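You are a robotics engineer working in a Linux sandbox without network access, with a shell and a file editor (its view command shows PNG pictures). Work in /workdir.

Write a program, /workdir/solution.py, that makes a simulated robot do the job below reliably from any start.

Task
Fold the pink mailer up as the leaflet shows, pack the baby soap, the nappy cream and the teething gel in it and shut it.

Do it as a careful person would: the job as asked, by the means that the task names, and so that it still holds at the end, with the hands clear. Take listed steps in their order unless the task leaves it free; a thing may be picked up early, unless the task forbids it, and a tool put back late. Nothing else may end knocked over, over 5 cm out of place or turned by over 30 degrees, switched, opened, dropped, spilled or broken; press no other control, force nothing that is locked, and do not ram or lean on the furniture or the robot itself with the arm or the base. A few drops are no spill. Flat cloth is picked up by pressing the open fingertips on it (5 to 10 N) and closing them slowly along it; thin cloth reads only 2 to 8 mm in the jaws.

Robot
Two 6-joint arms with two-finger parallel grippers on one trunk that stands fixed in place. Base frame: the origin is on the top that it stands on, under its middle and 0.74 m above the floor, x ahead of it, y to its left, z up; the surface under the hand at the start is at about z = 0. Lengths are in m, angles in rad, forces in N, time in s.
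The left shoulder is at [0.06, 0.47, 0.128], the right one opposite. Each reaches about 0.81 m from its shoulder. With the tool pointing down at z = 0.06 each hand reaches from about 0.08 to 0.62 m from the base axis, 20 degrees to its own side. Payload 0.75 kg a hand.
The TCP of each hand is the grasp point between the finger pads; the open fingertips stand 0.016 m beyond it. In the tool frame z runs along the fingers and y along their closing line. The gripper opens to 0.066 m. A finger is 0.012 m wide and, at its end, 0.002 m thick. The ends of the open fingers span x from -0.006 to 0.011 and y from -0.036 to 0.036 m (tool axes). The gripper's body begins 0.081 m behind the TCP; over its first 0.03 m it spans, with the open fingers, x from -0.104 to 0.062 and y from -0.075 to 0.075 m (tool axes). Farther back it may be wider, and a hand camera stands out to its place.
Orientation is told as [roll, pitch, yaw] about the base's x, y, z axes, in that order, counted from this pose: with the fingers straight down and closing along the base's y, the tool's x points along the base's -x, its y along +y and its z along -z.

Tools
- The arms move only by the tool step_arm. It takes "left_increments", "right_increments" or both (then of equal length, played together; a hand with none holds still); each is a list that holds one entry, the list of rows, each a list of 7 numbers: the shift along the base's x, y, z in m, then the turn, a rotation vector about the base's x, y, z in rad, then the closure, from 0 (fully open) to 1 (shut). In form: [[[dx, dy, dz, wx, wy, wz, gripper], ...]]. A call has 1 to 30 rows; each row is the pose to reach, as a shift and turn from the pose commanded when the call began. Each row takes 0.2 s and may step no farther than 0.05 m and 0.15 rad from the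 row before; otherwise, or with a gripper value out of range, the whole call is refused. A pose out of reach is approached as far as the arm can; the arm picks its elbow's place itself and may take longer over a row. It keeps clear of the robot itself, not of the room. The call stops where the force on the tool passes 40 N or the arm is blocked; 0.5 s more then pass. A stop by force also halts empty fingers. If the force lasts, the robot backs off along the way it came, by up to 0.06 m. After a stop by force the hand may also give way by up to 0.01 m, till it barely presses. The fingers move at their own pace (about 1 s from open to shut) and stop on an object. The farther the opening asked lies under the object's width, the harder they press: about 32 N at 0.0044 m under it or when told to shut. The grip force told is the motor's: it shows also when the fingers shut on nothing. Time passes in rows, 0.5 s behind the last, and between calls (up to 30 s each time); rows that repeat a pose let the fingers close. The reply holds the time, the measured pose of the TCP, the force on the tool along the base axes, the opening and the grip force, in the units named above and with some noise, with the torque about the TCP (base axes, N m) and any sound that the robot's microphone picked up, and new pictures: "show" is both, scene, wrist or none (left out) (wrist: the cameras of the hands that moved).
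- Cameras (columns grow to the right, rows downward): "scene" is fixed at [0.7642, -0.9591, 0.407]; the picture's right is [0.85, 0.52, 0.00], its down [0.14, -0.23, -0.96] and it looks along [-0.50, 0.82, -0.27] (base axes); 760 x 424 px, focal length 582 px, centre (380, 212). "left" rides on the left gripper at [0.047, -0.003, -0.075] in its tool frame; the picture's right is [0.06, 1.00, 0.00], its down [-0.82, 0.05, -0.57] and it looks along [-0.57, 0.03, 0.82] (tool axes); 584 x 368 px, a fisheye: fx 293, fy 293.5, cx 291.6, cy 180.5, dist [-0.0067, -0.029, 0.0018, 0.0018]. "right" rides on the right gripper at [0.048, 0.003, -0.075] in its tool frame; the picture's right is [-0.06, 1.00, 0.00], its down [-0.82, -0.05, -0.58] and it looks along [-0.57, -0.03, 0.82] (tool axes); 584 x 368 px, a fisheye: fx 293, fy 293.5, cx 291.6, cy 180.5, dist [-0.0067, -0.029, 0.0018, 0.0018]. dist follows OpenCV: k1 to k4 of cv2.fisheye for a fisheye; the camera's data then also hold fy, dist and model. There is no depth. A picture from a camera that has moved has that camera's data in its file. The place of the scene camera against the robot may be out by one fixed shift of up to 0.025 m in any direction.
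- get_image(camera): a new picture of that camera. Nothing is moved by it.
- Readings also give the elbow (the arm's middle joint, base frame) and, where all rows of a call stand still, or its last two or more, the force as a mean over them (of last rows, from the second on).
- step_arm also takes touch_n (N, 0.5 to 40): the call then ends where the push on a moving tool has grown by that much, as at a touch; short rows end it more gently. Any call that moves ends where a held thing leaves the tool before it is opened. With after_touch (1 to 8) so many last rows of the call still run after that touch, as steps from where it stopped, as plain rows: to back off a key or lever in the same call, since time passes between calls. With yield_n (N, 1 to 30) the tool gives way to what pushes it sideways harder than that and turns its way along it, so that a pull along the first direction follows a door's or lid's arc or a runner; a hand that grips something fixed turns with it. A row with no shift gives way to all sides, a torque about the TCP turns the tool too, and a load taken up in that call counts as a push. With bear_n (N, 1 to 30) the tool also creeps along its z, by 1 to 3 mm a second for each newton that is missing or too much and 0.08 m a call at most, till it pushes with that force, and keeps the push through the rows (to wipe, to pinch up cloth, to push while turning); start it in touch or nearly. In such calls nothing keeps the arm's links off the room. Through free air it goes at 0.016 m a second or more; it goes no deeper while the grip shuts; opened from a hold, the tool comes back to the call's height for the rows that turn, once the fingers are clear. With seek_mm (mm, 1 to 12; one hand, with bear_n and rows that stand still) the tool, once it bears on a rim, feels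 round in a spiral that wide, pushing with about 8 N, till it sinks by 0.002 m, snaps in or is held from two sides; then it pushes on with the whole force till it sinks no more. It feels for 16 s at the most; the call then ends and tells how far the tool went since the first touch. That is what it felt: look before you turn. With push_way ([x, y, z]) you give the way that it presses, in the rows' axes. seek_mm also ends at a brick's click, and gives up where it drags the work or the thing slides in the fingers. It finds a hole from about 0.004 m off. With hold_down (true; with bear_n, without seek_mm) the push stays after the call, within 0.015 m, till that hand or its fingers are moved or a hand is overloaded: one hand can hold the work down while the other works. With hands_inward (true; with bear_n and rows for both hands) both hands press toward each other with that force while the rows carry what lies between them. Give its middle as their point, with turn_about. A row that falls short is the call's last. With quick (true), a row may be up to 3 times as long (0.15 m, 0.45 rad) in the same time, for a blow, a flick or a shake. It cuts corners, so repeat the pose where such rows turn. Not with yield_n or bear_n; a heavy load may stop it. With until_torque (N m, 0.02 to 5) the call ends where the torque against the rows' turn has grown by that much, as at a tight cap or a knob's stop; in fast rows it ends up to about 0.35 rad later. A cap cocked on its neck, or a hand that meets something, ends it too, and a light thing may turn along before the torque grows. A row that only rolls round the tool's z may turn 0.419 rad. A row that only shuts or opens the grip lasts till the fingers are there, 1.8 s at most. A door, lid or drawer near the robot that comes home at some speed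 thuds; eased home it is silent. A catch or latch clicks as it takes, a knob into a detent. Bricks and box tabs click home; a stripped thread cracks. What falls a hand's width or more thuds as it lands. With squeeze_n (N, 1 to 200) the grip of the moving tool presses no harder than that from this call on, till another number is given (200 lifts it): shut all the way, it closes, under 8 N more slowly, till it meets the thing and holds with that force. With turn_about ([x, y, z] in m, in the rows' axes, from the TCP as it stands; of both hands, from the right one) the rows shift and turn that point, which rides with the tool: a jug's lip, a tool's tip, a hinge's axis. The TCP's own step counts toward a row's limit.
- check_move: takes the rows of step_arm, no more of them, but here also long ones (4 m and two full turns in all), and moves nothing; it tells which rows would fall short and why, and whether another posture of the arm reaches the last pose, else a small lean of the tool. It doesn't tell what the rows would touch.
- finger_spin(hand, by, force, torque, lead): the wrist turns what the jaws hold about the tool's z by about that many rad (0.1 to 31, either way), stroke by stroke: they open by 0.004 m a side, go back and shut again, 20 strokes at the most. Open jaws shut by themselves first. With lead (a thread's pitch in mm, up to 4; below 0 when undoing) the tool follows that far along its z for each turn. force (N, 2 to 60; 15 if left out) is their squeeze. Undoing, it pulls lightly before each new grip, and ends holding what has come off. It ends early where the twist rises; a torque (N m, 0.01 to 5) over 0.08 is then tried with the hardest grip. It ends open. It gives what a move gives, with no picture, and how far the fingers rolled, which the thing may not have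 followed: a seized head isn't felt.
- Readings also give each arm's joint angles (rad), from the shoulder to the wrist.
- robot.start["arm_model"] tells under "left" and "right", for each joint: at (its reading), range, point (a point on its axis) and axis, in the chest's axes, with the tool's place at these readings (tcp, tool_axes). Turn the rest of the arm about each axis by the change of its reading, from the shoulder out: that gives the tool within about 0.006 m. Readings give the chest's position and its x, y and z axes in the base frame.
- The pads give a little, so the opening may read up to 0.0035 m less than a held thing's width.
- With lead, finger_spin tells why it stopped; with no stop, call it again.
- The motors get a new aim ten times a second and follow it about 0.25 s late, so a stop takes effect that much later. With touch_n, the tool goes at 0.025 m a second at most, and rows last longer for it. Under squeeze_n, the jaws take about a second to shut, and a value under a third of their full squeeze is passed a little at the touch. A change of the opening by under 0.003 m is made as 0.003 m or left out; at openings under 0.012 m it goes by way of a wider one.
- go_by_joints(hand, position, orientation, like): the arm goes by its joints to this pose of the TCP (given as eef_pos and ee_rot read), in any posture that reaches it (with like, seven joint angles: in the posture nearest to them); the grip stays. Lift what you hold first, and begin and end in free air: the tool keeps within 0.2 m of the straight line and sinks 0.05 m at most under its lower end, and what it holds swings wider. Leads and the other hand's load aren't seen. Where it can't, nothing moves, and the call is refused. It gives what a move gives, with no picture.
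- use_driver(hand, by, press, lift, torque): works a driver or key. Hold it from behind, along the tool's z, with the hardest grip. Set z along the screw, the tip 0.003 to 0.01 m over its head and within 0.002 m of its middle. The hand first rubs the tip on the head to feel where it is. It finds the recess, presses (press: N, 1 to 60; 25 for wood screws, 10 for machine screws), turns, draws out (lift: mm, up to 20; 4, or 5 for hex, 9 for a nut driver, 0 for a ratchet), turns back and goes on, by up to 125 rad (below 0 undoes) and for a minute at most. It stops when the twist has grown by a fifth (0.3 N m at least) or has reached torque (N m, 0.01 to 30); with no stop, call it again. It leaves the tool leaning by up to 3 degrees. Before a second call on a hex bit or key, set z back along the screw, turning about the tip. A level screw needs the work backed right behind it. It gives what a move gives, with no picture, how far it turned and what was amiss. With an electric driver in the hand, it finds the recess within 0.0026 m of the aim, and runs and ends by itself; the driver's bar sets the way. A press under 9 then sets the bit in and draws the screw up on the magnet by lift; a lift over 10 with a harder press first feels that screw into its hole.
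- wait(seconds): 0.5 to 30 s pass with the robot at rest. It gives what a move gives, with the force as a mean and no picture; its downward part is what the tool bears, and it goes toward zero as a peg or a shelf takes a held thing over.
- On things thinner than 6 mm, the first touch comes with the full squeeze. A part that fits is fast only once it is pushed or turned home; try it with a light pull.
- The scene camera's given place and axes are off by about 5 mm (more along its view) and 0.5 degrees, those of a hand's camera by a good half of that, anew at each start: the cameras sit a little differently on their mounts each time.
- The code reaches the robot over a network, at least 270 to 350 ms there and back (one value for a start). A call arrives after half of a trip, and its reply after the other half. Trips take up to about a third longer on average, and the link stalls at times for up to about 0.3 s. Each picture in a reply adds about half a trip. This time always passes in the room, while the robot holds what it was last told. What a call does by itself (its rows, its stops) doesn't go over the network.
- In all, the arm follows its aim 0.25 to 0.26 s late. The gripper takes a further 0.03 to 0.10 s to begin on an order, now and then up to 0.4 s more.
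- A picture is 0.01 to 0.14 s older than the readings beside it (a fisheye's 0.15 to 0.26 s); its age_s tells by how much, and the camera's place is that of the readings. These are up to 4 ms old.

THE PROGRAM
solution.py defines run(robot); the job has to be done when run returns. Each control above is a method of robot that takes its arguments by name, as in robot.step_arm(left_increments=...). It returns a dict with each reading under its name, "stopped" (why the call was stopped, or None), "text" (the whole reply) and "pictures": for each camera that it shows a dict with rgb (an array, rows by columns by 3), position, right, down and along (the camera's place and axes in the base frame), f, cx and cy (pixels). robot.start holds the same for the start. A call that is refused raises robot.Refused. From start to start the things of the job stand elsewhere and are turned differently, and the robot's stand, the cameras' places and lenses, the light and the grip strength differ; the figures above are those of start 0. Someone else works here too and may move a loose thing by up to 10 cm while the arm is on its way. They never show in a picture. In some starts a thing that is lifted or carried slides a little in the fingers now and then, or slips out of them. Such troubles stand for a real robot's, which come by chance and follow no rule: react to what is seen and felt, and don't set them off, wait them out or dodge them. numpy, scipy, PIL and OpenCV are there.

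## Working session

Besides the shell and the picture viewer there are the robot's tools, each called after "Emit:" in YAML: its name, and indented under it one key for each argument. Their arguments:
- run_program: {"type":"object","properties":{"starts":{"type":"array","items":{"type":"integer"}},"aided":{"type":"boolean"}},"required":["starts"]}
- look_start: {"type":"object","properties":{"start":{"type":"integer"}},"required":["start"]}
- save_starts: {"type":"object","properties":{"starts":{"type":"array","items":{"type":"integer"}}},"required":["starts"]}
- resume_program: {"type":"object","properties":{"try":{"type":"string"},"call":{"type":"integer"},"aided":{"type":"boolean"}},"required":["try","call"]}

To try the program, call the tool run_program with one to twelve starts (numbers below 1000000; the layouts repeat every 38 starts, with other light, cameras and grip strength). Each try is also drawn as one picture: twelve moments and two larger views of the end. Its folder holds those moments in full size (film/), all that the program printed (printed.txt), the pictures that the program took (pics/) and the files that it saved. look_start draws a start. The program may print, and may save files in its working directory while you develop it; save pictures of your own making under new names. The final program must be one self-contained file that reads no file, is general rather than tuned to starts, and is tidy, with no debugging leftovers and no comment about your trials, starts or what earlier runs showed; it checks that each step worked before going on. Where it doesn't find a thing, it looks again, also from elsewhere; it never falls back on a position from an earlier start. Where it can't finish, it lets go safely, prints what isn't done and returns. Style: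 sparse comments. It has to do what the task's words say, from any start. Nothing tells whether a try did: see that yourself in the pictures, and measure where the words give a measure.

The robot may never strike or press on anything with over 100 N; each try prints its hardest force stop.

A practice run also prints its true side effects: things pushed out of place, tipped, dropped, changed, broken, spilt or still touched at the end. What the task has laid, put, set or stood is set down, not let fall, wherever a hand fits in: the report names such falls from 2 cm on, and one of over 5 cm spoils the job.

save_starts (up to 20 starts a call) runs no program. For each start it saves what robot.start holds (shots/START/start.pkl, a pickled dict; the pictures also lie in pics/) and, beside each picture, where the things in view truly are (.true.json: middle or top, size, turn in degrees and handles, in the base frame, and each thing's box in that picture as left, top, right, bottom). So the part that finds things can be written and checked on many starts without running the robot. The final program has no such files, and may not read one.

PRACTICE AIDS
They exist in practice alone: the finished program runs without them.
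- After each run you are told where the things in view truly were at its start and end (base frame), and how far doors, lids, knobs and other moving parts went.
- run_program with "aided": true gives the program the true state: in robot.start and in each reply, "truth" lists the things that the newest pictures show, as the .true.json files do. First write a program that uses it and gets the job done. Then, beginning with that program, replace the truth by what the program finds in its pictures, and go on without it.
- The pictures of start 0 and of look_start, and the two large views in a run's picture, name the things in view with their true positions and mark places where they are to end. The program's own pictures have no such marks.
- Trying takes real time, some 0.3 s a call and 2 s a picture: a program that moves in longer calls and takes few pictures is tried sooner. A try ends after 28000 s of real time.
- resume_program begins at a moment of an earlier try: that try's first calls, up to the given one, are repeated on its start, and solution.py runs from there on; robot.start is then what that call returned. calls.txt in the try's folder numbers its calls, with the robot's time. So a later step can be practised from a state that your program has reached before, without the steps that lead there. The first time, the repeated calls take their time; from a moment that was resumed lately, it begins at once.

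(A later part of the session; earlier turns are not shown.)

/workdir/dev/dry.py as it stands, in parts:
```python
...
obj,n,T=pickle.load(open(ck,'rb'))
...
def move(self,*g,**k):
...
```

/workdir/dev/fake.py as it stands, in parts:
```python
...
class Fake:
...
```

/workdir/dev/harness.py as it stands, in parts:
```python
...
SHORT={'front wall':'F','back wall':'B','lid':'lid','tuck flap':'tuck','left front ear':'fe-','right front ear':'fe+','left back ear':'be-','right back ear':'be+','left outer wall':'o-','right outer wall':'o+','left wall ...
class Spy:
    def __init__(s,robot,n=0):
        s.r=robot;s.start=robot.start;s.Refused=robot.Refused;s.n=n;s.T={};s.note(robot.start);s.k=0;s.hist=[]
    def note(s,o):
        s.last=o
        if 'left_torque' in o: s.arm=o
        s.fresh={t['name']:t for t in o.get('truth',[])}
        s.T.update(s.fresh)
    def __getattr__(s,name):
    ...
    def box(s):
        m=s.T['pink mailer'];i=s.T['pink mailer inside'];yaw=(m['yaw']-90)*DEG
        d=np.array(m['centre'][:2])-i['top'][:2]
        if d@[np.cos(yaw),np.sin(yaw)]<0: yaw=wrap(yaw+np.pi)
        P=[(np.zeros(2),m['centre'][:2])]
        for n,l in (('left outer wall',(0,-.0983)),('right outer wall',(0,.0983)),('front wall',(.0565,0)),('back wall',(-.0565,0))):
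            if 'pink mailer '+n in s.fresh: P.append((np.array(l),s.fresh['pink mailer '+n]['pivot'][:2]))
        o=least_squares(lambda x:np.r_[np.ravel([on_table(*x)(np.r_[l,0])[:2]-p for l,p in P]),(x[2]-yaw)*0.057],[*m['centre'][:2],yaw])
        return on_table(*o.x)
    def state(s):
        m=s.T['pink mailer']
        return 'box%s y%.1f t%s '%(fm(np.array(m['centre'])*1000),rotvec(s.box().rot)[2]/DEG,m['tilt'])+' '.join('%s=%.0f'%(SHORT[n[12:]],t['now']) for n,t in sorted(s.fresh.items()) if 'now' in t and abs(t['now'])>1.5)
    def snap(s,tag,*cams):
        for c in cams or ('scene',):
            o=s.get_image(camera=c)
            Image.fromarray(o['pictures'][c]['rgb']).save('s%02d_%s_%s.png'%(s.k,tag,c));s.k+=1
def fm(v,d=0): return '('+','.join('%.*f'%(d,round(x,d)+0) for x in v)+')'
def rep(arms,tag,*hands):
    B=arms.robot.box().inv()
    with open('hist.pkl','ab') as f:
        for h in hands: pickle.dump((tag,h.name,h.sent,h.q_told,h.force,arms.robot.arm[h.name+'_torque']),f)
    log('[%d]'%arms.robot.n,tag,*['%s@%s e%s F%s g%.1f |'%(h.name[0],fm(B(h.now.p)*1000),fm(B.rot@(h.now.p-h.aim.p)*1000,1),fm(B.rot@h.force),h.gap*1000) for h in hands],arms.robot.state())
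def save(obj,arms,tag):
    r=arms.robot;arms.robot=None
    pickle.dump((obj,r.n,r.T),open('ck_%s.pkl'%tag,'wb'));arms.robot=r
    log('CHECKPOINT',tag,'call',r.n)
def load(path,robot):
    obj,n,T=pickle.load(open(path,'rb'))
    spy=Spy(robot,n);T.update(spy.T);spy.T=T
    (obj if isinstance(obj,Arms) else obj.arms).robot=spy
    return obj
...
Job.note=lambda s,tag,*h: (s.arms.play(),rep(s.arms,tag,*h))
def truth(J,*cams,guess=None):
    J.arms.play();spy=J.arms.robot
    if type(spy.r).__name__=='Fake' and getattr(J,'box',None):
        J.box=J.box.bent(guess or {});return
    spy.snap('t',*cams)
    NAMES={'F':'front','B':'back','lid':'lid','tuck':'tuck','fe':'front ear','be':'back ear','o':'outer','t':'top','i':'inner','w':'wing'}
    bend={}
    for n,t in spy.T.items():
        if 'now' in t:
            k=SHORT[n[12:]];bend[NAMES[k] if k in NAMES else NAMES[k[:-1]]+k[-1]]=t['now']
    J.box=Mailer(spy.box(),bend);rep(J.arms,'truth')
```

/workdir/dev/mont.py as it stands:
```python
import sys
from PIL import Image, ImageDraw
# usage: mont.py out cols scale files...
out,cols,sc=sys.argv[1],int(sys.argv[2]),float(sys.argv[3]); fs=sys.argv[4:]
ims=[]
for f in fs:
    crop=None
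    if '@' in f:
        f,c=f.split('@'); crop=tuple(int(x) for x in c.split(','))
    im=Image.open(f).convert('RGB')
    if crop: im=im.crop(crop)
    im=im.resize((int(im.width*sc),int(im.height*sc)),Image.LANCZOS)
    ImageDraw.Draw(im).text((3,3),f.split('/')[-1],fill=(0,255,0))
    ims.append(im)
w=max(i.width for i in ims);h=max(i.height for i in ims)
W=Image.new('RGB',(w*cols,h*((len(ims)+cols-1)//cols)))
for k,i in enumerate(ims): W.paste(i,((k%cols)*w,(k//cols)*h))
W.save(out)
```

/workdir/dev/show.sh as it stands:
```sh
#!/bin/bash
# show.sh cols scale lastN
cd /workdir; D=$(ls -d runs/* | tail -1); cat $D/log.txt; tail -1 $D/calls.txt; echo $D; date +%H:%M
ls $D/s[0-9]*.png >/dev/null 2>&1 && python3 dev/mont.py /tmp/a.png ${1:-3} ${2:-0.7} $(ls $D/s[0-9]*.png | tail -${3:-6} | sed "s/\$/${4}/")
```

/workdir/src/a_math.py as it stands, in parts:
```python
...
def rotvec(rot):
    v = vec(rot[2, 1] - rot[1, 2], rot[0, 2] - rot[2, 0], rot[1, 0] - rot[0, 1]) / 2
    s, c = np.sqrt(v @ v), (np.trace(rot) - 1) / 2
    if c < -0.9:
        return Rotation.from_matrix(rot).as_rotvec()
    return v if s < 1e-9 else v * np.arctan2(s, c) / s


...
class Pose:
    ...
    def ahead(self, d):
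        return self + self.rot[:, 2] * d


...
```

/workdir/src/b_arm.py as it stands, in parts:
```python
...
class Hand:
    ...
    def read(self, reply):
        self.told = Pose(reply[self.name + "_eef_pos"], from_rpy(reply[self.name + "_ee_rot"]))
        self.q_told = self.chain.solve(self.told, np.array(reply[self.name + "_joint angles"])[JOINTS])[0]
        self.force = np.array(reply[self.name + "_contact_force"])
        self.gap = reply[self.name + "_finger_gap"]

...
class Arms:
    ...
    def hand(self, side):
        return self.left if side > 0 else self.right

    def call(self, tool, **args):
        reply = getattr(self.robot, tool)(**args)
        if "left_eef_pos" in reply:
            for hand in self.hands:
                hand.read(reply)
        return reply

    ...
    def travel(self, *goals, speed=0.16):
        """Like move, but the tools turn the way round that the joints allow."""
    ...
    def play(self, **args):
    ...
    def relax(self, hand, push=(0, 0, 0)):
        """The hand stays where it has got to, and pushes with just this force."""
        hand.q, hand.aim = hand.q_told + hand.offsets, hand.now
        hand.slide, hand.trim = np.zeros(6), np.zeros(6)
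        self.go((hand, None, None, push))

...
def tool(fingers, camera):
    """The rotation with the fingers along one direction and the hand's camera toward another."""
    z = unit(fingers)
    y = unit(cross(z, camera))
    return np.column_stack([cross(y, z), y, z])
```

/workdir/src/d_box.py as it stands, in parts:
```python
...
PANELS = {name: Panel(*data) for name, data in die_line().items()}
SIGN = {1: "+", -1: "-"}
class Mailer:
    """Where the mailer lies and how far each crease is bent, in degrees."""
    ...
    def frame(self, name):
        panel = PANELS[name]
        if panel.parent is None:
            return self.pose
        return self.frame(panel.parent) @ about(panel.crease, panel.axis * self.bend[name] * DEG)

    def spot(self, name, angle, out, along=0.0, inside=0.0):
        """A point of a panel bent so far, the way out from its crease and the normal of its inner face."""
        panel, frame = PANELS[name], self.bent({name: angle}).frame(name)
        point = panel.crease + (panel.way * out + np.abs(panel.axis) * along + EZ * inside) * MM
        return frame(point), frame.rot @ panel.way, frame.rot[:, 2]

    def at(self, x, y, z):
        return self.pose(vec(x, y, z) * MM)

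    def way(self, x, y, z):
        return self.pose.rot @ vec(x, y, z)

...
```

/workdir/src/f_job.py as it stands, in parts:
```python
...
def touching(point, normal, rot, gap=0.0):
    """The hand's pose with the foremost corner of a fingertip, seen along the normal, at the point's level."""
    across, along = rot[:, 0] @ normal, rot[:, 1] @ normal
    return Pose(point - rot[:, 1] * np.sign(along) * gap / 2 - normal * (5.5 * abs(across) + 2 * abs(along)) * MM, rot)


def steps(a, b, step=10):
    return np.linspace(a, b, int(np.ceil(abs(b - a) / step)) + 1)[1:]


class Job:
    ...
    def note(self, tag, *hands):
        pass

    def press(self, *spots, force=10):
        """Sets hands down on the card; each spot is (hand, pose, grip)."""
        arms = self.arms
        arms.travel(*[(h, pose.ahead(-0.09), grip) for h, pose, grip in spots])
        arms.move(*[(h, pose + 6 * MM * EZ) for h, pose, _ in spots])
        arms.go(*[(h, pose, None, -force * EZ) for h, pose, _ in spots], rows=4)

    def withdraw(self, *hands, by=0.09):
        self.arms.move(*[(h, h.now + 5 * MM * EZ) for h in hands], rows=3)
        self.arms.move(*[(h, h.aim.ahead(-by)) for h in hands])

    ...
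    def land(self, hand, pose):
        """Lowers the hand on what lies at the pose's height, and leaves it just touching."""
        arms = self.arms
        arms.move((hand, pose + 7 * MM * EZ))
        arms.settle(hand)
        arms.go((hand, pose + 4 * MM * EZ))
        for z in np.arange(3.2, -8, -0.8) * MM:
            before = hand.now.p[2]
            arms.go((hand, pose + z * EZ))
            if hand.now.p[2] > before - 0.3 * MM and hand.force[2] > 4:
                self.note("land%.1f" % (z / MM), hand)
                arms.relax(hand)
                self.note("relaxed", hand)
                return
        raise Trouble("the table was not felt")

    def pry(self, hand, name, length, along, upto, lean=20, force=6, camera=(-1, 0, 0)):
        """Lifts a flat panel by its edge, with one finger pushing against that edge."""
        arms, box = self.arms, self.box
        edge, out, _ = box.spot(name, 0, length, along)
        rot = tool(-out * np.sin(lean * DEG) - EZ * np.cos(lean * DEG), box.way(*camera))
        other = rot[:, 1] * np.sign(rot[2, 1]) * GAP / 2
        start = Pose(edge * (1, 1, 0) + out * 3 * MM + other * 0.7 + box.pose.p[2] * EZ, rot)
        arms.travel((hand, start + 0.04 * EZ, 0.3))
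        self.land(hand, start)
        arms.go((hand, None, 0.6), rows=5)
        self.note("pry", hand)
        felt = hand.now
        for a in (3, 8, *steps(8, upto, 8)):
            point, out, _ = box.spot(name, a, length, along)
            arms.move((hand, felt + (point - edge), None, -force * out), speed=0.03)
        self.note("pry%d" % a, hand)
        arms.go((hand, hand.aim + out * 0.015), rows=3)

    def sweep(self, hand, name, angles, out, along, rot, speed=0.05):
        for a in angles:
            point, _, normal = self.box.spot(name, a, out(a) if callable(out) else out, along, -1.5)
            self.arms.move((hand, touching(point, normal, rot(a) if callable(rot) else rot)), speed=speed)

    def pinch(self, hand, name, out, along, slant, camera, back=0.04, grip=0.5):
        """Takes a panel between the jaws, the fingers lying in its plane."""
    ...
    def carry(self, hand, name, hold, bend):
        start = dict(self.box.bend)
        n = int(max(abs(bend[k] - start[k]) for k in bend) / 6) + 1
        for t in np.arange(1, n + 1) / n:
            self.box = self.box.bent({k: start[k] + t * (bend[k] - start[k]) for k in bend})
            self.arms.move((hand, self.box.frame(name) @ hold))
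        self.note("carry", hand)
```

```bash
cd /workdir && python3 - <<'E'
s=open('src/f_job.py').read()
i=s.index('    def pry(');j=s.index('    def sweep(')
s=s[:i]+'''    def pry(self, hand, name, length, along, upto, lean=35, force=11, camera=(-1, 0, 0)):
        """Lifts a flat panel by its edge, with one finger pushing against that edge."""
        arms, box = self.arms, self.box
        edge, out, _ = box.spot(name, 0, length, along)
        rot = tool(-out * np.sin(lean * DEG) - EZ * np.cos(lean * DEG), box.way(*camera))
        other = rot[:, 1] * np.sign(rot[2, 1]) * GAP / 2
        start = Pose(edge * (1, 1, 0) + (3 * out + 1.5 * EZ) * MM + other * 0.6, rot)
        arms.travel((hand, start + 0.04 * EZ, 0.4))
        self.land(hand, start)
        for push in (5, 5, 6, 7, force):
            arms.relax(hand, -push * out - 3.5 * EZ)
        self.note("pry", hand)
        felt = hand.now
        for a in (1, 2, 4, 7, *steps(7, upto, 4)):
            point, out, _ = box.spot(name, a, length, along)
            arms.move((hand, felt + (point - edge), None, -force * out))
            if int(a) % 16 < 4 and a > 7: self.note("pry%d" % a, hand)
        arms.move((hand, None, None, hand.push), rows=8)
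        self.note("pry%d" % a, hand)
        arms.go((hand, hand.aim + out * 0.015), rows=3)

'''+s[j:]
s=s.replace('''                self.note("land%.1f" % (z / MM), hand)
''','').replace('''                self.note("relaxed", hand)
''','')
open('src/f_job.py','w').write(s)
E
cat > solution.py <<'E'
import sys; sys.path[:0]=['/workdir/src','/workdir/dev']
from harness import *
def run(robot):
    J=load('/workdir/runs/018_start19/ck_lidhold.pkl',robot);A=J.arms;spy=A.robot;L,R=A.hands
    truth(J)
    J.pry(R,'wing-',51.4,8,85)
    truth(J,guess={'wing-':50});b=J.box
    save(J,A,'wing')
    if J.box.bend['wing-']<28: return
    J.withdraw(L)
    J.press((L,touching(b.at(0,190,3),-EZ,b.tool((0,-0.5,-1),(0,1,0))),0),force=12)
    truth(J);J.box.bend['wing-']=55
    g=J.pinch(R,'wing-',34,-3,5,(-1,0,0),back=0.035,grip=0.15)
    J.carry(R,'wing-',g,{'back':30})
    J.carry(R,'wing-',g,{'back':90,'wing-':0})
    J.carry(R,'wing-',g,{'back':150,'wing-':-45})
    A.call('wait',seconds=4)
    spy.snap('a');J.note('held',R,L)
    J.carry(R,'wing-',g,{'back':90,'wing-':0})
    J.carry(R,'wing-',g,{'wing-':15})
    A.go((R,None,0.1),rows=5);J.note('open',R)
    A.move((R,R.aim.ahead(-0.05)));J.note('off',R)
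    A.call('wait',seconds=5)
    truth(J)
    save(J,A,'back')
E
python3 dev/dry.py 2>&1 | tail -8
```

```text
resume 018_start19 29 last: CHECKPOINT back call 58
```

Emit:
resume_program:
  try: "018_start19"
  call: 29
  aided: true

```text
start 19: the program ran to its end; ended at 141 s after 41 calls; force stops 0; side effects: gift box right inner is still touched; picture: runs/021_start19/film.png
truly, at the start (base frame, m): pink mailer middle [0.192, -0.014, 0.002], turned 110.0 degrees; baby soap middle [0.185, 0.296, 0.014], turned 98.0 degrees; pink mailer inside top [0.189, -0.015, 0.003], turned 110.0 degrees; nappy cream middle [0.104, 0.284, 0.014], turned 98.0 degrees; teething gel middle [0.025, 0.273, 0.013], turned 98.0 degrees; pink mailer front wall middle [0.274, 0.016, 0.002], turned to 0.0 degrees (shut 90.0, open 0.0); pink mailer left front ear middle [0.314, -0.097, 0.002], turned to -0.0 degrees (shut 90.0, open 0.0); pink mailer right front ear middle [0.232, 0.128, 0.002], turned to -0.0 degrees (shut 90.0, open 0.0); pink mailer left outer wall middle [0.237, -0.135, 0.002], turned to -0.0 degrees (shut 90.0, open 0.0); pink mailer left wall top middle [0.248, -0.167, 0.002], turned to 0.0 degrees (shut 90.0, open 0.0); pink mailer right outer wall middle [0.148, 0.107, 0.002], turned to -0.0 degrees (shut 90.0, open 0.0); pink mailer back wall middle [0.111, -0.044, 0.002], turned to -0.0 degrees (shut 90.0, open 0.0); pink mailer left inner wall middle [0.26, -0.198, 0.002], turned to 0.0 degrees (shut 90.0, open 0.0); pink mailer right wall top middle [0.137, 0.139, 0.002], turned to 0.0 degrees (shut 90.0, open 0.0); pink mailer left back ear middle [0.153, -0.156, 0.002], turned to 0.0 degrees (shut 90.0, open 0.0);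 pink mailer right back ear middle [0.071, 0.069, 0.002], turned to 0.0 degrees (shut 90.0, open 0.0)
truly, at the end (base frame, m): pink mailer middle [0.306, -0.093, 0.002], turned 104.0 degrees; baby soap middle [0.185, 0.296, 0.014], turned 98.0 degrees; pink mailer inside top [0.302, -0.094, 0.003], turned 104.0 degrees; nappy cream middle [0.104, 0.284, 0.014], turned 98.0 degrees; pink mailer right inner wall middle [0.26, 0.098, 0.001], turned to 0.4 degrees (shut 90.0, open 0.0); pink mailer right wall top middle [0.268, 0.065, 0.002], turned to -0.4 degrees (shut 90.0, open 0.0); pink mailer right outer wall middle [0.276, 0.032, 0.002], turned to -0.0 degrees (shut 90.0, open 0.0); pink mailer left lid wing middle [0.26, -0.217, 0.117], turned to 1.2 degrees (shut 90.0, open 0.0); pink mailer right back ear middle [0.218, 0.009, 0.03], turned to -1.2 degrees (shut 90.0, open 0.0); pink mailer right front ear middle [0.361, 0.044, 0.002], turned to 1.4 degrees (shut 90.0, open 0.0); pink mailer left back ear middle [0.274, -0.224, 0.03], turned to -1.2 degrees (shut 90.0, open 0.0); pink mailer left inner wall middle [0.353, -0.284, 0.002], turned to 0.1 degrees (shut 90.0, open 0.0); pink mailer left wall top middle [0.345, -0.251, 0.002], turned to 0.2 degrees (shut 90.0, open 0.0); pink mailer left outer wall middle [0.337, -0.218, 0.002], turned to -0.0 degrees (shut 90.0, open 0.0); pink mailer right lid wing middle [0.208, -0.004, 0.117], turned to 0.5 degrees (shut 90.0, open 0.0); pink mailer lid middle [0.233, -0.111, 0.116], turned to 1.4 degrees (shut 90.0, open 0.0)
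truly, parts that move: pink mailer front wall turns from 90 (shut) to 0 (open) degrees: 0 at the start, 0 to 0 on the way, 0 at the end; pink mailer left front ear turns from 90 (shut) to 0 (open) degrees: -0 at the start, -0 to 0.1 on the way, 0.1 at the end; pink mailer right front ear turns from 90 (shut) to 0 (open) degrees: -0 at the start, -0 to 1.4 on the way, 1.4 at the end; pink mailer left outer wall turns from 90 (shut) to 0 (open) degrees: -0 at the start, -0 to -0 on the way, -0 at the end; pink mailer left wall top turns from 90 (shut) to 0 (open) degrees: 0 at the start, 0 to 0.2 on the way, 0.2 at the end; pink mailer right outer wall turns from 90 (shut) to 0 (open) degrees: -0 at the start, -0.1 to 0.9 on the way, -0 at the end; pink mailer back wall turns from 90 (shut) to 0 (open) degrees: -0 at the start, -0.1 to 15.9 on the way, 15.9 at the end; pink mailer left inner wall turns from 90 (shut) to 0 (open) degrees: 0 at the start, 0 to 0.1 on the way, 0.1 at the end
```

```bash
cd /workdir && bash dev/show.sh 2 0.8 2
```

```text
[30] truth box(302,-93,2) y13.0 t0 
[44] pry r@(-180,-121,13) e(0.3,0.5,-0.1) F(-2,-14,11) g40.3 | box(302,-93,2) y13.0 t0 
[45] pry18 r@(-178,-119,30) e(0.9,0.3,0.1) F(0,-7,-2) g40.6 | box(301,-94,2) y12.7 t0 w-=16
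[46] pry34 r@(-178,-113,43) e(0.5,-0.1,0.4) F(0,-5,0) g40.2 | box(301,-94,2) y12.6 t0 w-=32
[47] pry49 r@(-179,-105,51) e(0.3,-1.7,-1.4) F(0,-8,3) g40.2 | box(301,-94,2) y12.6 t0 w-=44
[48] pry65 r@(-179,-95,59) e(0.4,-3.2,-1.2) F(-4,-9,10) g39.7 | box(301,-94,2) y12.6 t0 w-=59
[49] pry81 r@(-178,-78,65) e(0.6,-0.2,0.7) F(-4,-6,18) g38.7 | box(301,-94,2) y12.6 t0 w-=79
[50] pry85 r@(-178,-75,65) e(0.5,-0.4,0.7) F(-3,-6,16) g38.6 | box(301,-94,2) y12.6 t0 w-=82
[52] truth box(301,-94,2) y12.6 t0 w-=44
CHECKPOINT wing call 52
[54] truth box(301,-93,2) y12.3 t0 w-=44
[59] pinch r@(-189,-107,28) e(-1.9,-0.4,-1.2) F(2,4,2) g1.9 | box(301,-93,2) y12.3 t0 w-=53
[60] carry r@(-165,-103,89) e(-1.8,-0.5,-1.6) F(-2,-1,-1) g1.8 | box(306,-92,9) y13.6 t3 B=16 w-=53 lid=14
[61] carry r@(-69,-120,135) e(-2.5,-1.9,2.5) F(0,-6,2) g1.9 | box(307,-93,3) y14.1 t1 lid=10
[62] carry r@(39,-113,95) e(4.2,-1.7,7.3) F(-1,-3,9) g1.9 | box(307,-93,2) y14.1 t0 be-=-4 w-=-43 lid=12 be+=-4
[64] held r@(41,-113,94) e(5.4,-1.7,6.3) F(0,-2,5) g1.9 | l@(-1,192,5) e(-0.4,1.6,-0.6) F(0,4,20) g65.9 | box(307,-93,2) y14.1 t0 be-=-10 w-=-44 lid=11 be+=-10
[65] carry r@(-64,-121,134) e(1.4,-2.3,2.1) F(0,-1,2) g1.8 | box(306,-93,2) y13.8 t0 lid=2
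[66] carry r@(-54,-121,133) e(0.9,-2.9,1.3) F(-1,-2,2) g1.8 | box(306,-93,2) y13.6 t0 w-=14 lid=3
[67] open r@(-57,-118,132) e(-2.1,-0.4,-0.1) F(-2,0,-1) g58.9 | box(306,-93,2) y13.6 t0 
[68] off r@(-46,-166,137) e(-2.4,0.3,0.4) F(-1,0,0) g58.9 | box(306,-93,2) y13.6 t0 
[70] truth box(306,-93,2) y13.6 t0 
CHECKPOINT back call 70
70 141.1 s get_image
runs/021_start19
09:26
```

View /tmp/a.png

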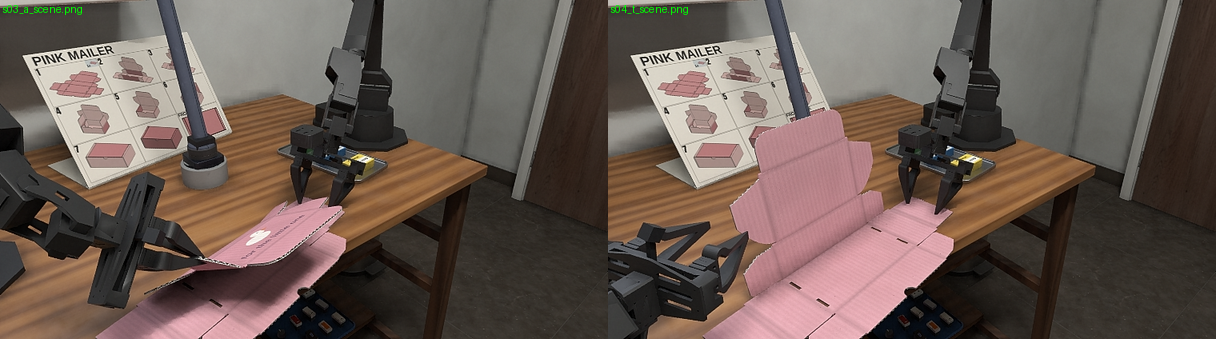

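```bash
cd /workdir && python3 - <<'E'
s=open('dev/harness.py').read()
i=s.index("    def state(s):");j=s.index("    def snap(")
s=s[:i]+'''    def bends(s):
        """listed angles, and unlisted ones from their children's places"""
        B=s.box();seen={long(SHORT[n[12:]]):t for n,t in s.fresh.items() if 'now' in t}
        bend={k:t['now'] for k,t in seen.items()};old=getattr(s,'bend',{})
        free=set()
        for k in seen:
            while PANELS[k].parent!='floor':
                k=PANELS[k].parent
                if k not in seen: free.add(k)
        free=sorted(free)
        if free:
            def r(x):
                m=Mailer(B,{**bend,**dict(zip(free,x))})
                return np.r_[np.ravel([m.frame(k)(middle(k))-t['centre'] for k,t in seen.items()])*1000,(x-x0)*0.003]
            x0=np.array([old.get(k,45.) for k in free]);bend.update(zip(free,least_squares(r,x0).x))
        s.bend={**old,**bend}
        return bend
    def state(s):
        m=s.T['pink mailer'];back={long(v):v for v in SHORT.values()}
        return 'box%s y%.1f%s '%(fm(np.array(m['centre'])*1000),rotvec(s.box().rot)[2]/DEG,' t%s'%m['tilt'] if m['tilt'] else '')+' '.join('%s=%.0f'%(back[n],v) for n,v in sorted(s.bends().items()) if abs(v)>2.5)
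'''+s[j:]
s=s.replace("class Spy:",'''NAMES={'F':'front','B':'back','lid':'lid','tuck':'tuck','fe':'front ear','be':'back ear','o':'outer','t':'top','i':'inner','w':'wing'}
def long(k): return NAMES[k] if k in NAMES else NAMES[k[:-1]]+k[-1]
def middle(k):
    x,y={'front':(87,0),'back':(-87,0),'lid':(-172.5,0),'tuck':(-254,0),'front ear':(87.5,120),'back ear':(-87.5,120),'outer':(0,129),'top':(0,162.7),'inner':(0,196),'wing':(-173,110)}[k.rstrip('+-')]
    return vec(x,-y if k[-1]=='-' else y,1.5)*MM
class Spy:''')
i=s.index("    NAMES={'F'",s.index("def truth("))
s=s[:i]+"    spy.bends();J.box=Mailer(spy.box(),{**(J.box.bend if getattr(J,'box',None) else {}),**spy.bend});rep(J.arms,'truth')\n"
s=s.replace("""if 'pink mailer '+n in s.fresh:""","""if 'pink mailer '+n in s.fresh and type(s.r).__name__!='Fake':""")
open('dev/harness.py','w').write(s)
s=open('src/f_job.py').read()
s+='''
    def front_wall(self, top=150):
        arms, hand, box = self.arms, self.right, self.box
        arms.travel((hand, Pose(box.at(125, -170, 90), box.tool((-0.5, 0.86, -0.3), (-1, -1, 0)))))
        box.bend["front"] = 15
        hold = self.pinch(hand, "front", 45, -60, 60, (0, -1, 0), grip=0, back=0.05)
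        self.carry(hand, "front", hold, {"front": 105})
        arms.move((hand, None), rows=10)
        self.carry(hand, "front", hold, {"front": 70})
        arms.move((hand, None, 0.3), rows=4)
        arms.move((hand, hand.aim + box.way(0.02, 0, 0.05)))
        self.note("off", hand)

        def rot(a):
            return box.tool((-0.6, 0.6, np.interp(a, [60, 150], [-0.25, -1.2])), (0, -0.3, -1))
        arms.travel((hand, Pose(box.at(118, -40, 85), rot(50)), 1))
        arms.move((hand, Pose(box.at(118, -40, 30), rot(50))))
        self.sweep(hand, "front", steps(40, top), 48, -25, rot, speed=0.1)
        arms.move((hand, None), rows=15)
        self.note("top", hand)
        self.sweep(hand, "front", steps(top, 65), 48, -25, rot, speed=0.1)
        arms.move((hand, hand.aim + box.way(0.015, -0.02, 0.05)))

    def ears(self, side, top=125):
        arms, hand, box = self.arms, self.arms.hand(side), self.box
        rot = box.tool((0, -side, -1), (-1, 0, 0))
        for name in ("front ear" + SIGN[side], "back ear" + SIGN[side]):
            end = np.sign(PANELS[name].crease[0])
            start = box.spot(name, min(box.bend[name], 0) - 35, 42)[0]
            arms.travel((hand, Pose(start, rot).ahead(-0.07), 1))
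            arms.move((hand, Pose(start, rot)))
            self.sweep(hand, name, steps(-20, top, 15), 36, -4 * end, rot, speed=0.08)
            arms.move((hand, None), rows=10)
            self.note(name, hand)
            self.sweep(hand, name, steps(top, 60, 20), 36, -4 * end, rot, speed=0.08)
            arms.move((hand, hand.aim.ahead(-0.09)))

    def side_wall(self, side, x=10):
        arms, hand, box = self.arms, self.arms.hand(side), self.box

        def to(y, z, lean, gap, **how):
            s, c = np.sin(lean * DEG), np.cos(lean * DEG)
            pose = Pose(box.at(x, side * (y - c * gap / 2), z + s * gap / 2), box.tool((0, -side * s, -c), (-1, 0, 0)))
            arms.move((hand, pose, 1 - gap * MM / GAP), **how)

        def arc(radius, angle):
            return 98.3 + radius * np.cos(angle * DEG), 1.5 + radius * np.sin(angle * DEG)
        to(225, 60, 50, 60)
        to(215, 30, 50, 60)
        to(180, 9, 50, 60)
        for a in steps(0, 75, 8):
            to(*arc(74, a), 50, 60)
        arms.move((hand, None), rows=10)
        self.note("lifted", hand)
        to(200, 70, 50, 60)
        to(200, 30, 50, 60)
        self.note("back", hand)
        to(*arc(50, 25), 50, 60)
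        for a in steps(25, 88):
            to(*arc(48, a), 50, 60)
        self.note("up", hand)
        self.snap()
        for lean, z, gap in ((35, 49, 56), (20, 48, 53), (5, 46, 50), (0, 36, 42), (0, 27, 30), (0, 23, 20)):
            to(100, z, lean, gap, rows=3)
            self.note("roll", hand)
        self.snap()
        arms.go((hand, Pose(box.at(x, side * 95, 22), hand.aim.rot), 1), rows=5)
        self.note("squeeze", hand)
        arms.go((hand, None, 0.6), rows=3)
        self.note("open", hand)
        arms.go((hand, hand.aim + 0.07 * EZ))
'''
open('src/f_job.py','w').write(s)
open('dev/harness.py','a').write("Job.snap=lambda s,*c:(s.arms.play(),s.arms.robot.snap('j',*c))\n")
E
cat > solution.py <<'E'
import sys; sys.path[:0]=['/workdir/src','/workdir/dev']
from harness import *
def run(robot):
    J=load('/workdir/runs/021_start19/ck_back.pkl',robot);A=J.arms;spy=A.robot;L,R=A.hands
    truth(J)
    J.front_wall();truth(J,guess={'front':80});b=J.box
    A.move((R,Pose(b.at(110,-170,100),R.aim.rot)))
    J.ears(-1);truth(J);b=J.box
    J.press((R,touching(b.at(-10,-190,3),-EZ,b.tool((0,0.4,-1),(0,-1,0))),0),force=12)
    J.withdraw(L)
    J.ears(1);truth(J);b=J.box
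    J.withdraw(R)
    J.press((L,touching(b.at(12,58,3),-EZ,b.tool((0,-0.36,-1),(-1,0,0))),1),force=14)
    truth(J);save(J,A,'ears')
    J.pry(R,'top-',66.7,5,85);truth(J)
    save(J,A,'pried')
    J.side_wall(-1);truth(J)
    save(J,A,'side')
E
python3 dev/dry.py 2>&1 | tail -8
```

```text
    a={h:h.aim for h in self.hands};_m(self,*g,**k)
                                    ~~^^^^^^^^^^^^^
  File "/workdir/src/b_arm.py", line 143, in move
    row[hand] = (hand.command(a.toward(b, t), push_a + t * (push_b - push_a)), hand.grip)
                 ~~~~~~~~~~~~^^^^^^^^^^^^^^^^^^^^^^^^^^^^^^^^^^^^^^^^^^^^^^^^
  File "/workdir/src/b_arm.py", line 101, in command
    raise Trouble(f"the {self.name} hand cannot reach {aim.p.round(3).tolist()}, joints {q.round(2).tolist()}")
a_math.Trouble: the right hand cannot reach [0.43, -0.104, 0.085], joints [0.44, 1.2, 0.35, 1.21, 2.11, -1.6]
```

```bash
cd /workdir && sed -i 's/box.tool((-0.6, 0.6, np.interp(a, \[60, 150\], \[-0.25, -1.2\]))/box.tool((-0.48, 0.8, np.interp(a, [60, 150], [-0.2, -1.2]))/; s/box.at(118, -40,/box.at(116, -60,/g; s/48, -25, rot/48, -55, rot/g' src/f_job.py && python3 dev/dry.py 2>&1 | grep -v '^  ' | tail -12
```

```text
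FAKE right rail/table=-7 finger/table=-2 | before [86] back ear- r
FAKE right rail/table=1 | before [86] back ear- r
FAKE left rail/table=-7 finger/table=-2 | before 
FAKE left rail/table=1 | before 
resume 021_start19 70 last: FAKE left rail/table=1
Traceback (most recent call last):
a_math.Trouble: the left hand cannot reach [0.21, -0.009, 0.043], joints [1.23, 0.26, 2.08, -1.84, -0.08, 3.03]
```

```bash
cd /workdir && sed -i 's/rot = box.tool((0, -side, -1), (-1, 0, 0))/rot = box.tool((-0.3 * (side > 0), -side, -1.1), (-1, 0, 0))/; s/36, -4 \* end, rot/36, 6 * end, rot/g' src/f_job.py && sed -i '0,/    truth(J)/s//    truth(J,guess={"back":80})/' solution.py && python3 dev/dry.py 2>&1 | grep -v '^  ' | tail -12
```

```text
resume 021_start19 70 last: CHECKPOINT side call 123
```

Emit:
resume_program:
  try: "021_start19"
  call: 70
  aided: true

```text
start 19: the program crashed; ended at 142 s after 1 calls; force stops 0; side effects: gift box right inner is still touched; picture: runs/022_start19/film.png
truly, at the start (base frame, m): pink mailer middle [0.192, -0.014, 0.002], turned 110.0 degrees; baby soap middle [0.185, 0.296, 0.014], turned 98.0 degrees; pink mailer inside top [0.189, -0.015, 0.003], turned 110.0 degrees; nappy cream middle [0.104, 0.284, 0.014], turned 98.0 degrees; teething gel middle [0.025, 0.273, 0.013], turned 98.0 degrees; pink mailer front wall middle [0.274, 0.016, 0.002], turned to 0.0 degrees (shut 90.0, open 0.0); pink mailer left front ear middle [0.314, -0.097, 0.002], turned to -0.0 degrees (shut 90.0, open 0.0); pink mailer right front ear middle [0.232, 0.128, 0.002], turned to -0.0 degrees (shut 90.0, open 0.0); pink mailer left outer wall middle [0.237, -0.135, 0.002], turned to -0.0 degrees (shut 90.0, open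 0.0); pink mailer left wall top middle [0.248, -0.167, 0.002], turned to 0.0 degrees (shut 90.0, open 0.0); pink mailer right outer wall middle [0.148, 0.107, 0.002], turned to -0.0 degrees (shut 90.0, open 0.0); pink mailer back wall middle [0.111, -0.044, 0.002], turned to -0.0 degrees (shut 90.0, open 0.0); pink mailer left inner wall middle [0.26, -0.198, 0.002], turned to 0.0 degrees (shut 90.0, open 0.0); pink mailer right wall top middle [0.137, 0.139, 0.002], turned to 0.0 degrees (shut 90.0, open 0.0); pink mailer left back ear middle [0.153, -0.156, 0.002], turned to 0.0 degrees (shut 90.0, open 0.0); pink mailer right back ear middle [0.071, 0.069, 0.002], turned to 0.0 degrees (shut 90.0, open 0.0)
truly, at the end (base frame, m): pink mailer middle [0.306, -0.093, 0.002], turned 104.0 degrees; baby soap middle [0.185, 0.296, 0.014], turned 98.0 degrees; pink mailer inside top [0.302, -0.094, 0.003], turned 104.0 degrees; nappy cream middle [0.104, 0.284, 0.014], turned 98.0 degrees; pink mailer right inner wall middle [0.26, 0.098, 0.001], turned to 0.4 degrees (shut 90.0, open 0.0); pink mailer right wall top middle [0.268, 0.065, 0.002], turned to -0.4 degrees (shut 90.0, open 0.0); pink mailer right outer wall middle [0.276, 0.032, 0.002], turned to -0.0 degrees (shut 90.0, open 0.0); pink mailer left lid wing middle [0.26, -0.217, 0.117], turned to 1.2 degrees (shut 90.0, open 0.0); pink mailer right back ear middle [0.218, 0.009, 0.03], turned to -1.2 degrees (shut 90.0, open 0.0); pink mailer right front ear middle [0.361, 0.044, 0.002], turned to 1.4 degrees (shut 90.0, open 0.0); pink mailer left back ear middle [0.274, -0.224, 0.03], turned to -1.2 degrees (shut 90.0, open 0.0); pink mailer left inner wall middle [0.353, -0.284, 0.002], turned to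 0.1 degrees (shut 90.0, open 0.0); pink mailer left wall top middle [0.345, -0.251, 0.002], turned to 0.2 degrees (shut 90.0, open 0.0); pink mailer left outer wall middle [0.337, -0.218, 0.002], turned to -0.0 degrees (shut 90.0, open 0.0); pink mailer right lid wing middle [0.208, -0.004, 0.117], turned to 0.5 degrees (shut 90.0, open 0.0); pink mailer lid middle [0.233, -0.111, 0.116], turned to 1.4 degrees (shut 90.0, open 0.0)
truly, parts that move: pink mailer front wall turns from 90 (shut) to 0 (open) degrees: 0 at the start, 0 to 0 on the way, 0 at the end; pink mailer left front ear turns from 90 (shut) to 0 (open) degrees: -0 at the start, -0 to 0.1 on the way, 0.1 at the end; pink mailer right front ear turns from 90 (shut) to 0 (open) degrees: -0 at the start, -0 to 1.4 on the way, 1.4 at the end; pink mailer left outer wall turns from 90 (shut) to 0 (open) degrees: -0 at the start, -0 to -0 on the way, -0 at the end; pink mailer left wall top turns from 90 (shut) to 0 (open) degrees: 0 at the start, 0 to 0.2 on the way, 0.2 at the end; pink mailer right outer wall turns from 90 (shut) to 0 (open) degrees: -0 at the start, -0.1 to 0.9 on the way, -0 at the end; pink mailer back wall turns from 90 (shut) to 0 (open) degrees: -0 at the start, -0.1 to 15.9 on the way, 15.9 at the end; pink mailer left inner wall turns from 90 (shut) to 0 (open) degrees: 0 at the start, 0 to 0.1 on the way, 0.1 at the end
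Traceback (most recent call last):
  File "solution.py", line 5, in run
    truth(J,guess={"back":80})
    ~~~~~^^^^^^^^^^^^^^^^^^^^^
  File "/workdir/dev/harness.py", line 114, in truth
    spy.bends();J.box=Mailer(spy.box(),{**(J.box.bend if getattr(J,'box',None) else {}),**spy.bend});rep(J.arms,'truth')
    ~~~~~~~~~^^
  File "/workdir/dev/harness.py", line 57, in bends
    x0=np.array([old.get(k,45.) for k in free]);bend.update(zip(free,least_squares(r,x0).x))
                 ^^^^^^^
AttributeError: 'function' object has no attribute 'get'
```

```bash
cd /workdir && bash dev/show.sh 3 1.0 6 @60,90,560,424
```

```text
71 141.6 s get_image
runs/022_start19
09:31cat: runs/022_start19/log.txt: No such file or directory
```

View /tmp/a.png

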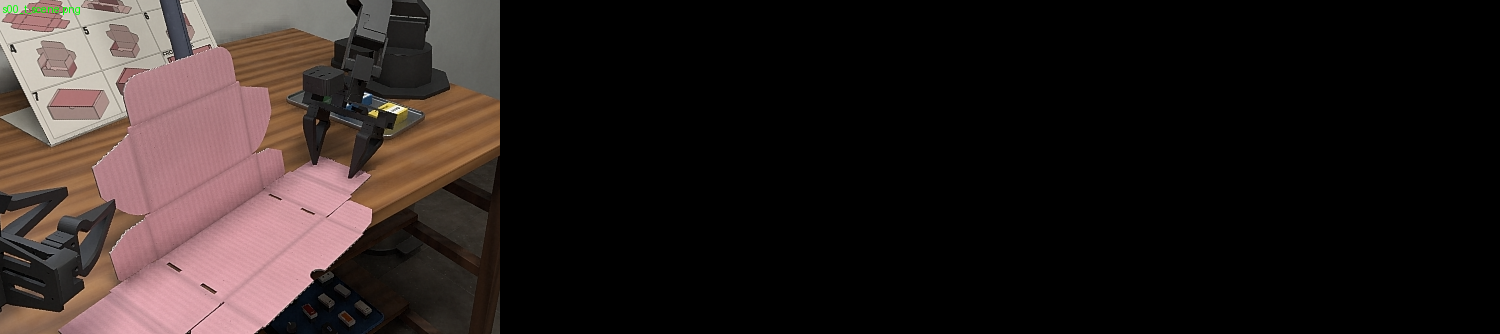

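```bash
cd /workdir && sed -i 's/s.k=0;s.hist=\[\]/s.k=0;s.hist=[];s.bend={}/' dev/harness.py && python3 - <<'E'
import sys; sys.path[:0]=['/workdir/src','/workdir/dev']
from fake import *
J,n,T=pickle.load(open('/workdir/runs/021_start19/ck_back.pkl','rb'))
del T['pink mailer back wall'],T['pink mailer tuck flap']
print(Spy(Fake(J.arms,T)).state())
E
```

```text
box(306,-93,2) y14.0 B=80
```

Emit:
resume_program:
  try: "021_start19"
  call: 70
  aided: true

```text
start 19: the program crashed; ended at 197 s after 17 calls; force stops 1, the hardest at 44 N; side effects: gift box left back ear is still touched; gift box right inner is still touched; gift box left dust is still touched; picture: runs/023_start19/film.png
truly, at the start (base frame, m): pink mailer middle [0.192, -0.014, 0.002], turned 110.0 degrees; baby soap middle [0.185, 0.296, 0.014], turned 98.0 degrees; pink mailer inside top [0.189, -0.015, 0.003], turned 110.0 degrees; nappy cream middle [0.104, 0.284, 0.014], turned 98.0 degrees; teething gel middle [0.025, 0.273, 0.013], turned 98.0 degrees; pink mailer front wall middle [0.274, 0.016, 0.002], turned to 0.0 degrees (shut 90.0, open 0.0); pink mailer left front ear middle [0.314, -0.097, 0.002], turned to -0.0 degrees (shut 90.0, open 0.0); pink mailer right front ear middle [0.232, 0.128, 0.002], turned to -0.0 degrees (shut 90.0, open 0.0); pink mailer left outer wall middle [0.237, -0.135, 0.002], turned to -0.0 degrees (shut 90.0, open 0.0); pink mailer left wall top middle [0.248, -0.167, 0.002], turned to 0.0 degrees (shut 90.0, open 0.0); pink mailer right outer wall middle [0.148, 0.107, 0.002], turned to -0.0 degrees (shut 90.0, open 0.0); pink mailer back wall middle [0.111, -0.044, 0.002], turned to -0.0 degrees (shut 90.0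, open 0.0); pink mailer left inner wall middle [0.26, -0.198, 0.002], turned to 0.0 degrees (shut 90.0, open 0.0); pink mailer right wall top middle [0.137, 0.139, 0.002], turned to 0.0 degrees (shut 90.0, open 0.0); pink mailer left back ear middle [0.153, -0.156, 0.002], turned to 0.0 degrees (shut 90.0, open 0.0); pink mailer right back ear middle [0.071, 0.069, 0.002], turned to 0.0 degrees (shut 90.0, open 0.0)
truly, at the end (base frame, m): pink mailer middle [0.316, -0.093, 0.005], turned 106.0 degrees; baby soap middle [0.185, 0.296, 0.014], turned 98.0 degrees; pink mailer inside top [0.312, -0.094, 0.007], turned 106.0 degrees; nappy cream middle [0.104, 0.284, 0.014], turned 98.0 degrees; teething gel middle [0.025, 0.273, 0.013], turned 98.0 degrees; pink mailer right inner wall middle [0.263, 0.096, 0.002], turned to -0.2 degrees (shut 90.0, open 0.0); pink mailer left back ear middle [0.309, -0.217, 0.035], turned to 19.9 degrees (shut 90.0, open 0.0); pink mailer right wall top middle [0.272, 0.064, 0.002], turned to 0.1 degrees (shut 90.0, open 0.0); pink mailer left lid wing middle [0.312, -0.201, 0.124], turned to -27.8 degrees (shut 90.0, open 0.0); pink mailer left outer wall middle [0.35, -0.217, 0.008], turned to -4.5 degrees (shut 90.0, open 0.0); pink mailer right outer wall middle [0.281, 0.031, 0.002], turned to 2.2 degrees (shut 90.0, open 0.0); pink mailer left wall top middle [0.36, -0.25, 0.006], turned to 0.9 degrees (shut 90.0, open 0.0); pink mailer right back ear middle [0.236, 0.01, 0.029], turned to -1.4 degrees (shut 90.0, open 0.0); pink mailer left front ear middle [0.392, -0.178, 0.046], turned to 68.6 degrees (shut 90.0, open 0.0); pink mailer left inner wall middle [0.369, -0.282, 0.006], turned to 1.1 degrees (shut 90.0, open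 0.0); pink mailer right front ear middle [0.351, 0.042, 0.026], turned to 1.3 degrees (shut 90.0, open 0.0)
truly, parts that move: pink mailer front wall turns from 90 (shut) to 0 (open) degrees: 0 at the start, 0 to 111.7 on the way, 61 at the end; pink mailer left front ear turns from 90 (shut) to 0 (open) degrees: -0 at the start, -0 to 125.3 on the way, 68.6 at the end; pink mailer right front ear turns from 90 (shut) to 0 (open) degrees: -0 at the start, -0 to 1.4 on the way, 1.3 at the end; pink mailer left outer wall turns from 90 (shut) to 0 (open) degrees: -0 at the start, -4.8 to 0.3 on the way, -4.5 at the end; pink mailer left wall top turns from 90 (shut) to 0 (open) degrees: 0 at the start, 0 to 0.9 on the way, 0.9 at the end; pink mailer right outer wall turns from 90 (shut) to 0 (open) degrees: -0 at the start, -0.5 to 2.2 on the way, 2.2 at the end; pink mailer back wall turns from 90 (shut) to 0 (open) degrees: -0 at the start, -0 to 106.9 on the way, 106.9 at the end; pink mailer left inner wall turns from 90 (shut) to 0 (open) degrees: 0 at the start, 0 to 1.1 on the way, 1.1 at the end
Traceback (most recent call last):
  File "solution.py", line 8, in run
    J.ears(-1);truth(J);b=J.box
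    ~~~~~~^^^^
  File "/workdir/src/f_job.py", line 146, in ears
    self.note(name, hand)
    ~~~~~~~~~^^^^^^^^^^^^
  File "/workdir/dev/harness.py", line 108, in <lambda>
    Job.note=lambda s,tag,*h: (s.arms.play(),rep(s.arms,tag,*h))
                               ~~~~~~~~~~~^^
  File "/workdir/src/b_arm.py", line 181, in play
    raise Trouble("a move was stopped: " + str(reply["stopped"]))
a_math.Trouble: a move was stopped: stopped in row 27 (right hand): the force on the tool passed its limit at 44 N (the readings are from after the stop); the commanded pose is now the measured one
```

```bash
cd /workdir && bash dev/show.sh 3 1.0 6 @60,90,560,424
```

```text
[71] truth box(306,-93,2) y13.6 B=80
[77] pinch r@(100,-61,14) e(2.0,-0.3,1.1) F(-2,-1,1) g2.6 | box(307,-93,4) y14.1 t1 B=81 F=13
[78] carry r@(45,-60,48) e(0.4,-0.6,3.2) F(1,-1,3) g2.6 | box(306,-93,2) y13.6 B=80 F=102
[79] carry r@(73,-60,45) e(1.1,-0.8,1.6) F(-4,-1,3) g2.6 | box(306,-93,2) y13.8 B=81 F=68
[80] off r@(93,-59,95) e(1.2,0.5,0.9) F(1,1,-2) g46.6 | box(306,-93,2) y13.8 B=81 F=55
[82] top r@(46,-54,33) e(6.0,-5.1,3.3) F(5,1,1) g0.0 | box(289,-100,2) y8.8 B=79 F=112
[84] truth box(289,-100,2) y9.1 B=79 F=63
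[86] front ear- r@(48,-83,49) e(4.1,-4.0,-0.7) F(-1,-2,0) g0.0 | box(289,-100,3) y9.1 t1 B=80 F=61 fe-=125
   [87] stops so far: 1, the hardest at 44 N
   [87] stopped in row 27 (right hand): the force on the tool passed its limit at 44 N (the readings are from after the stop); the commanded pose is now the measured one
87 196.6 s step_arm
runs/023_start19
09:33
```

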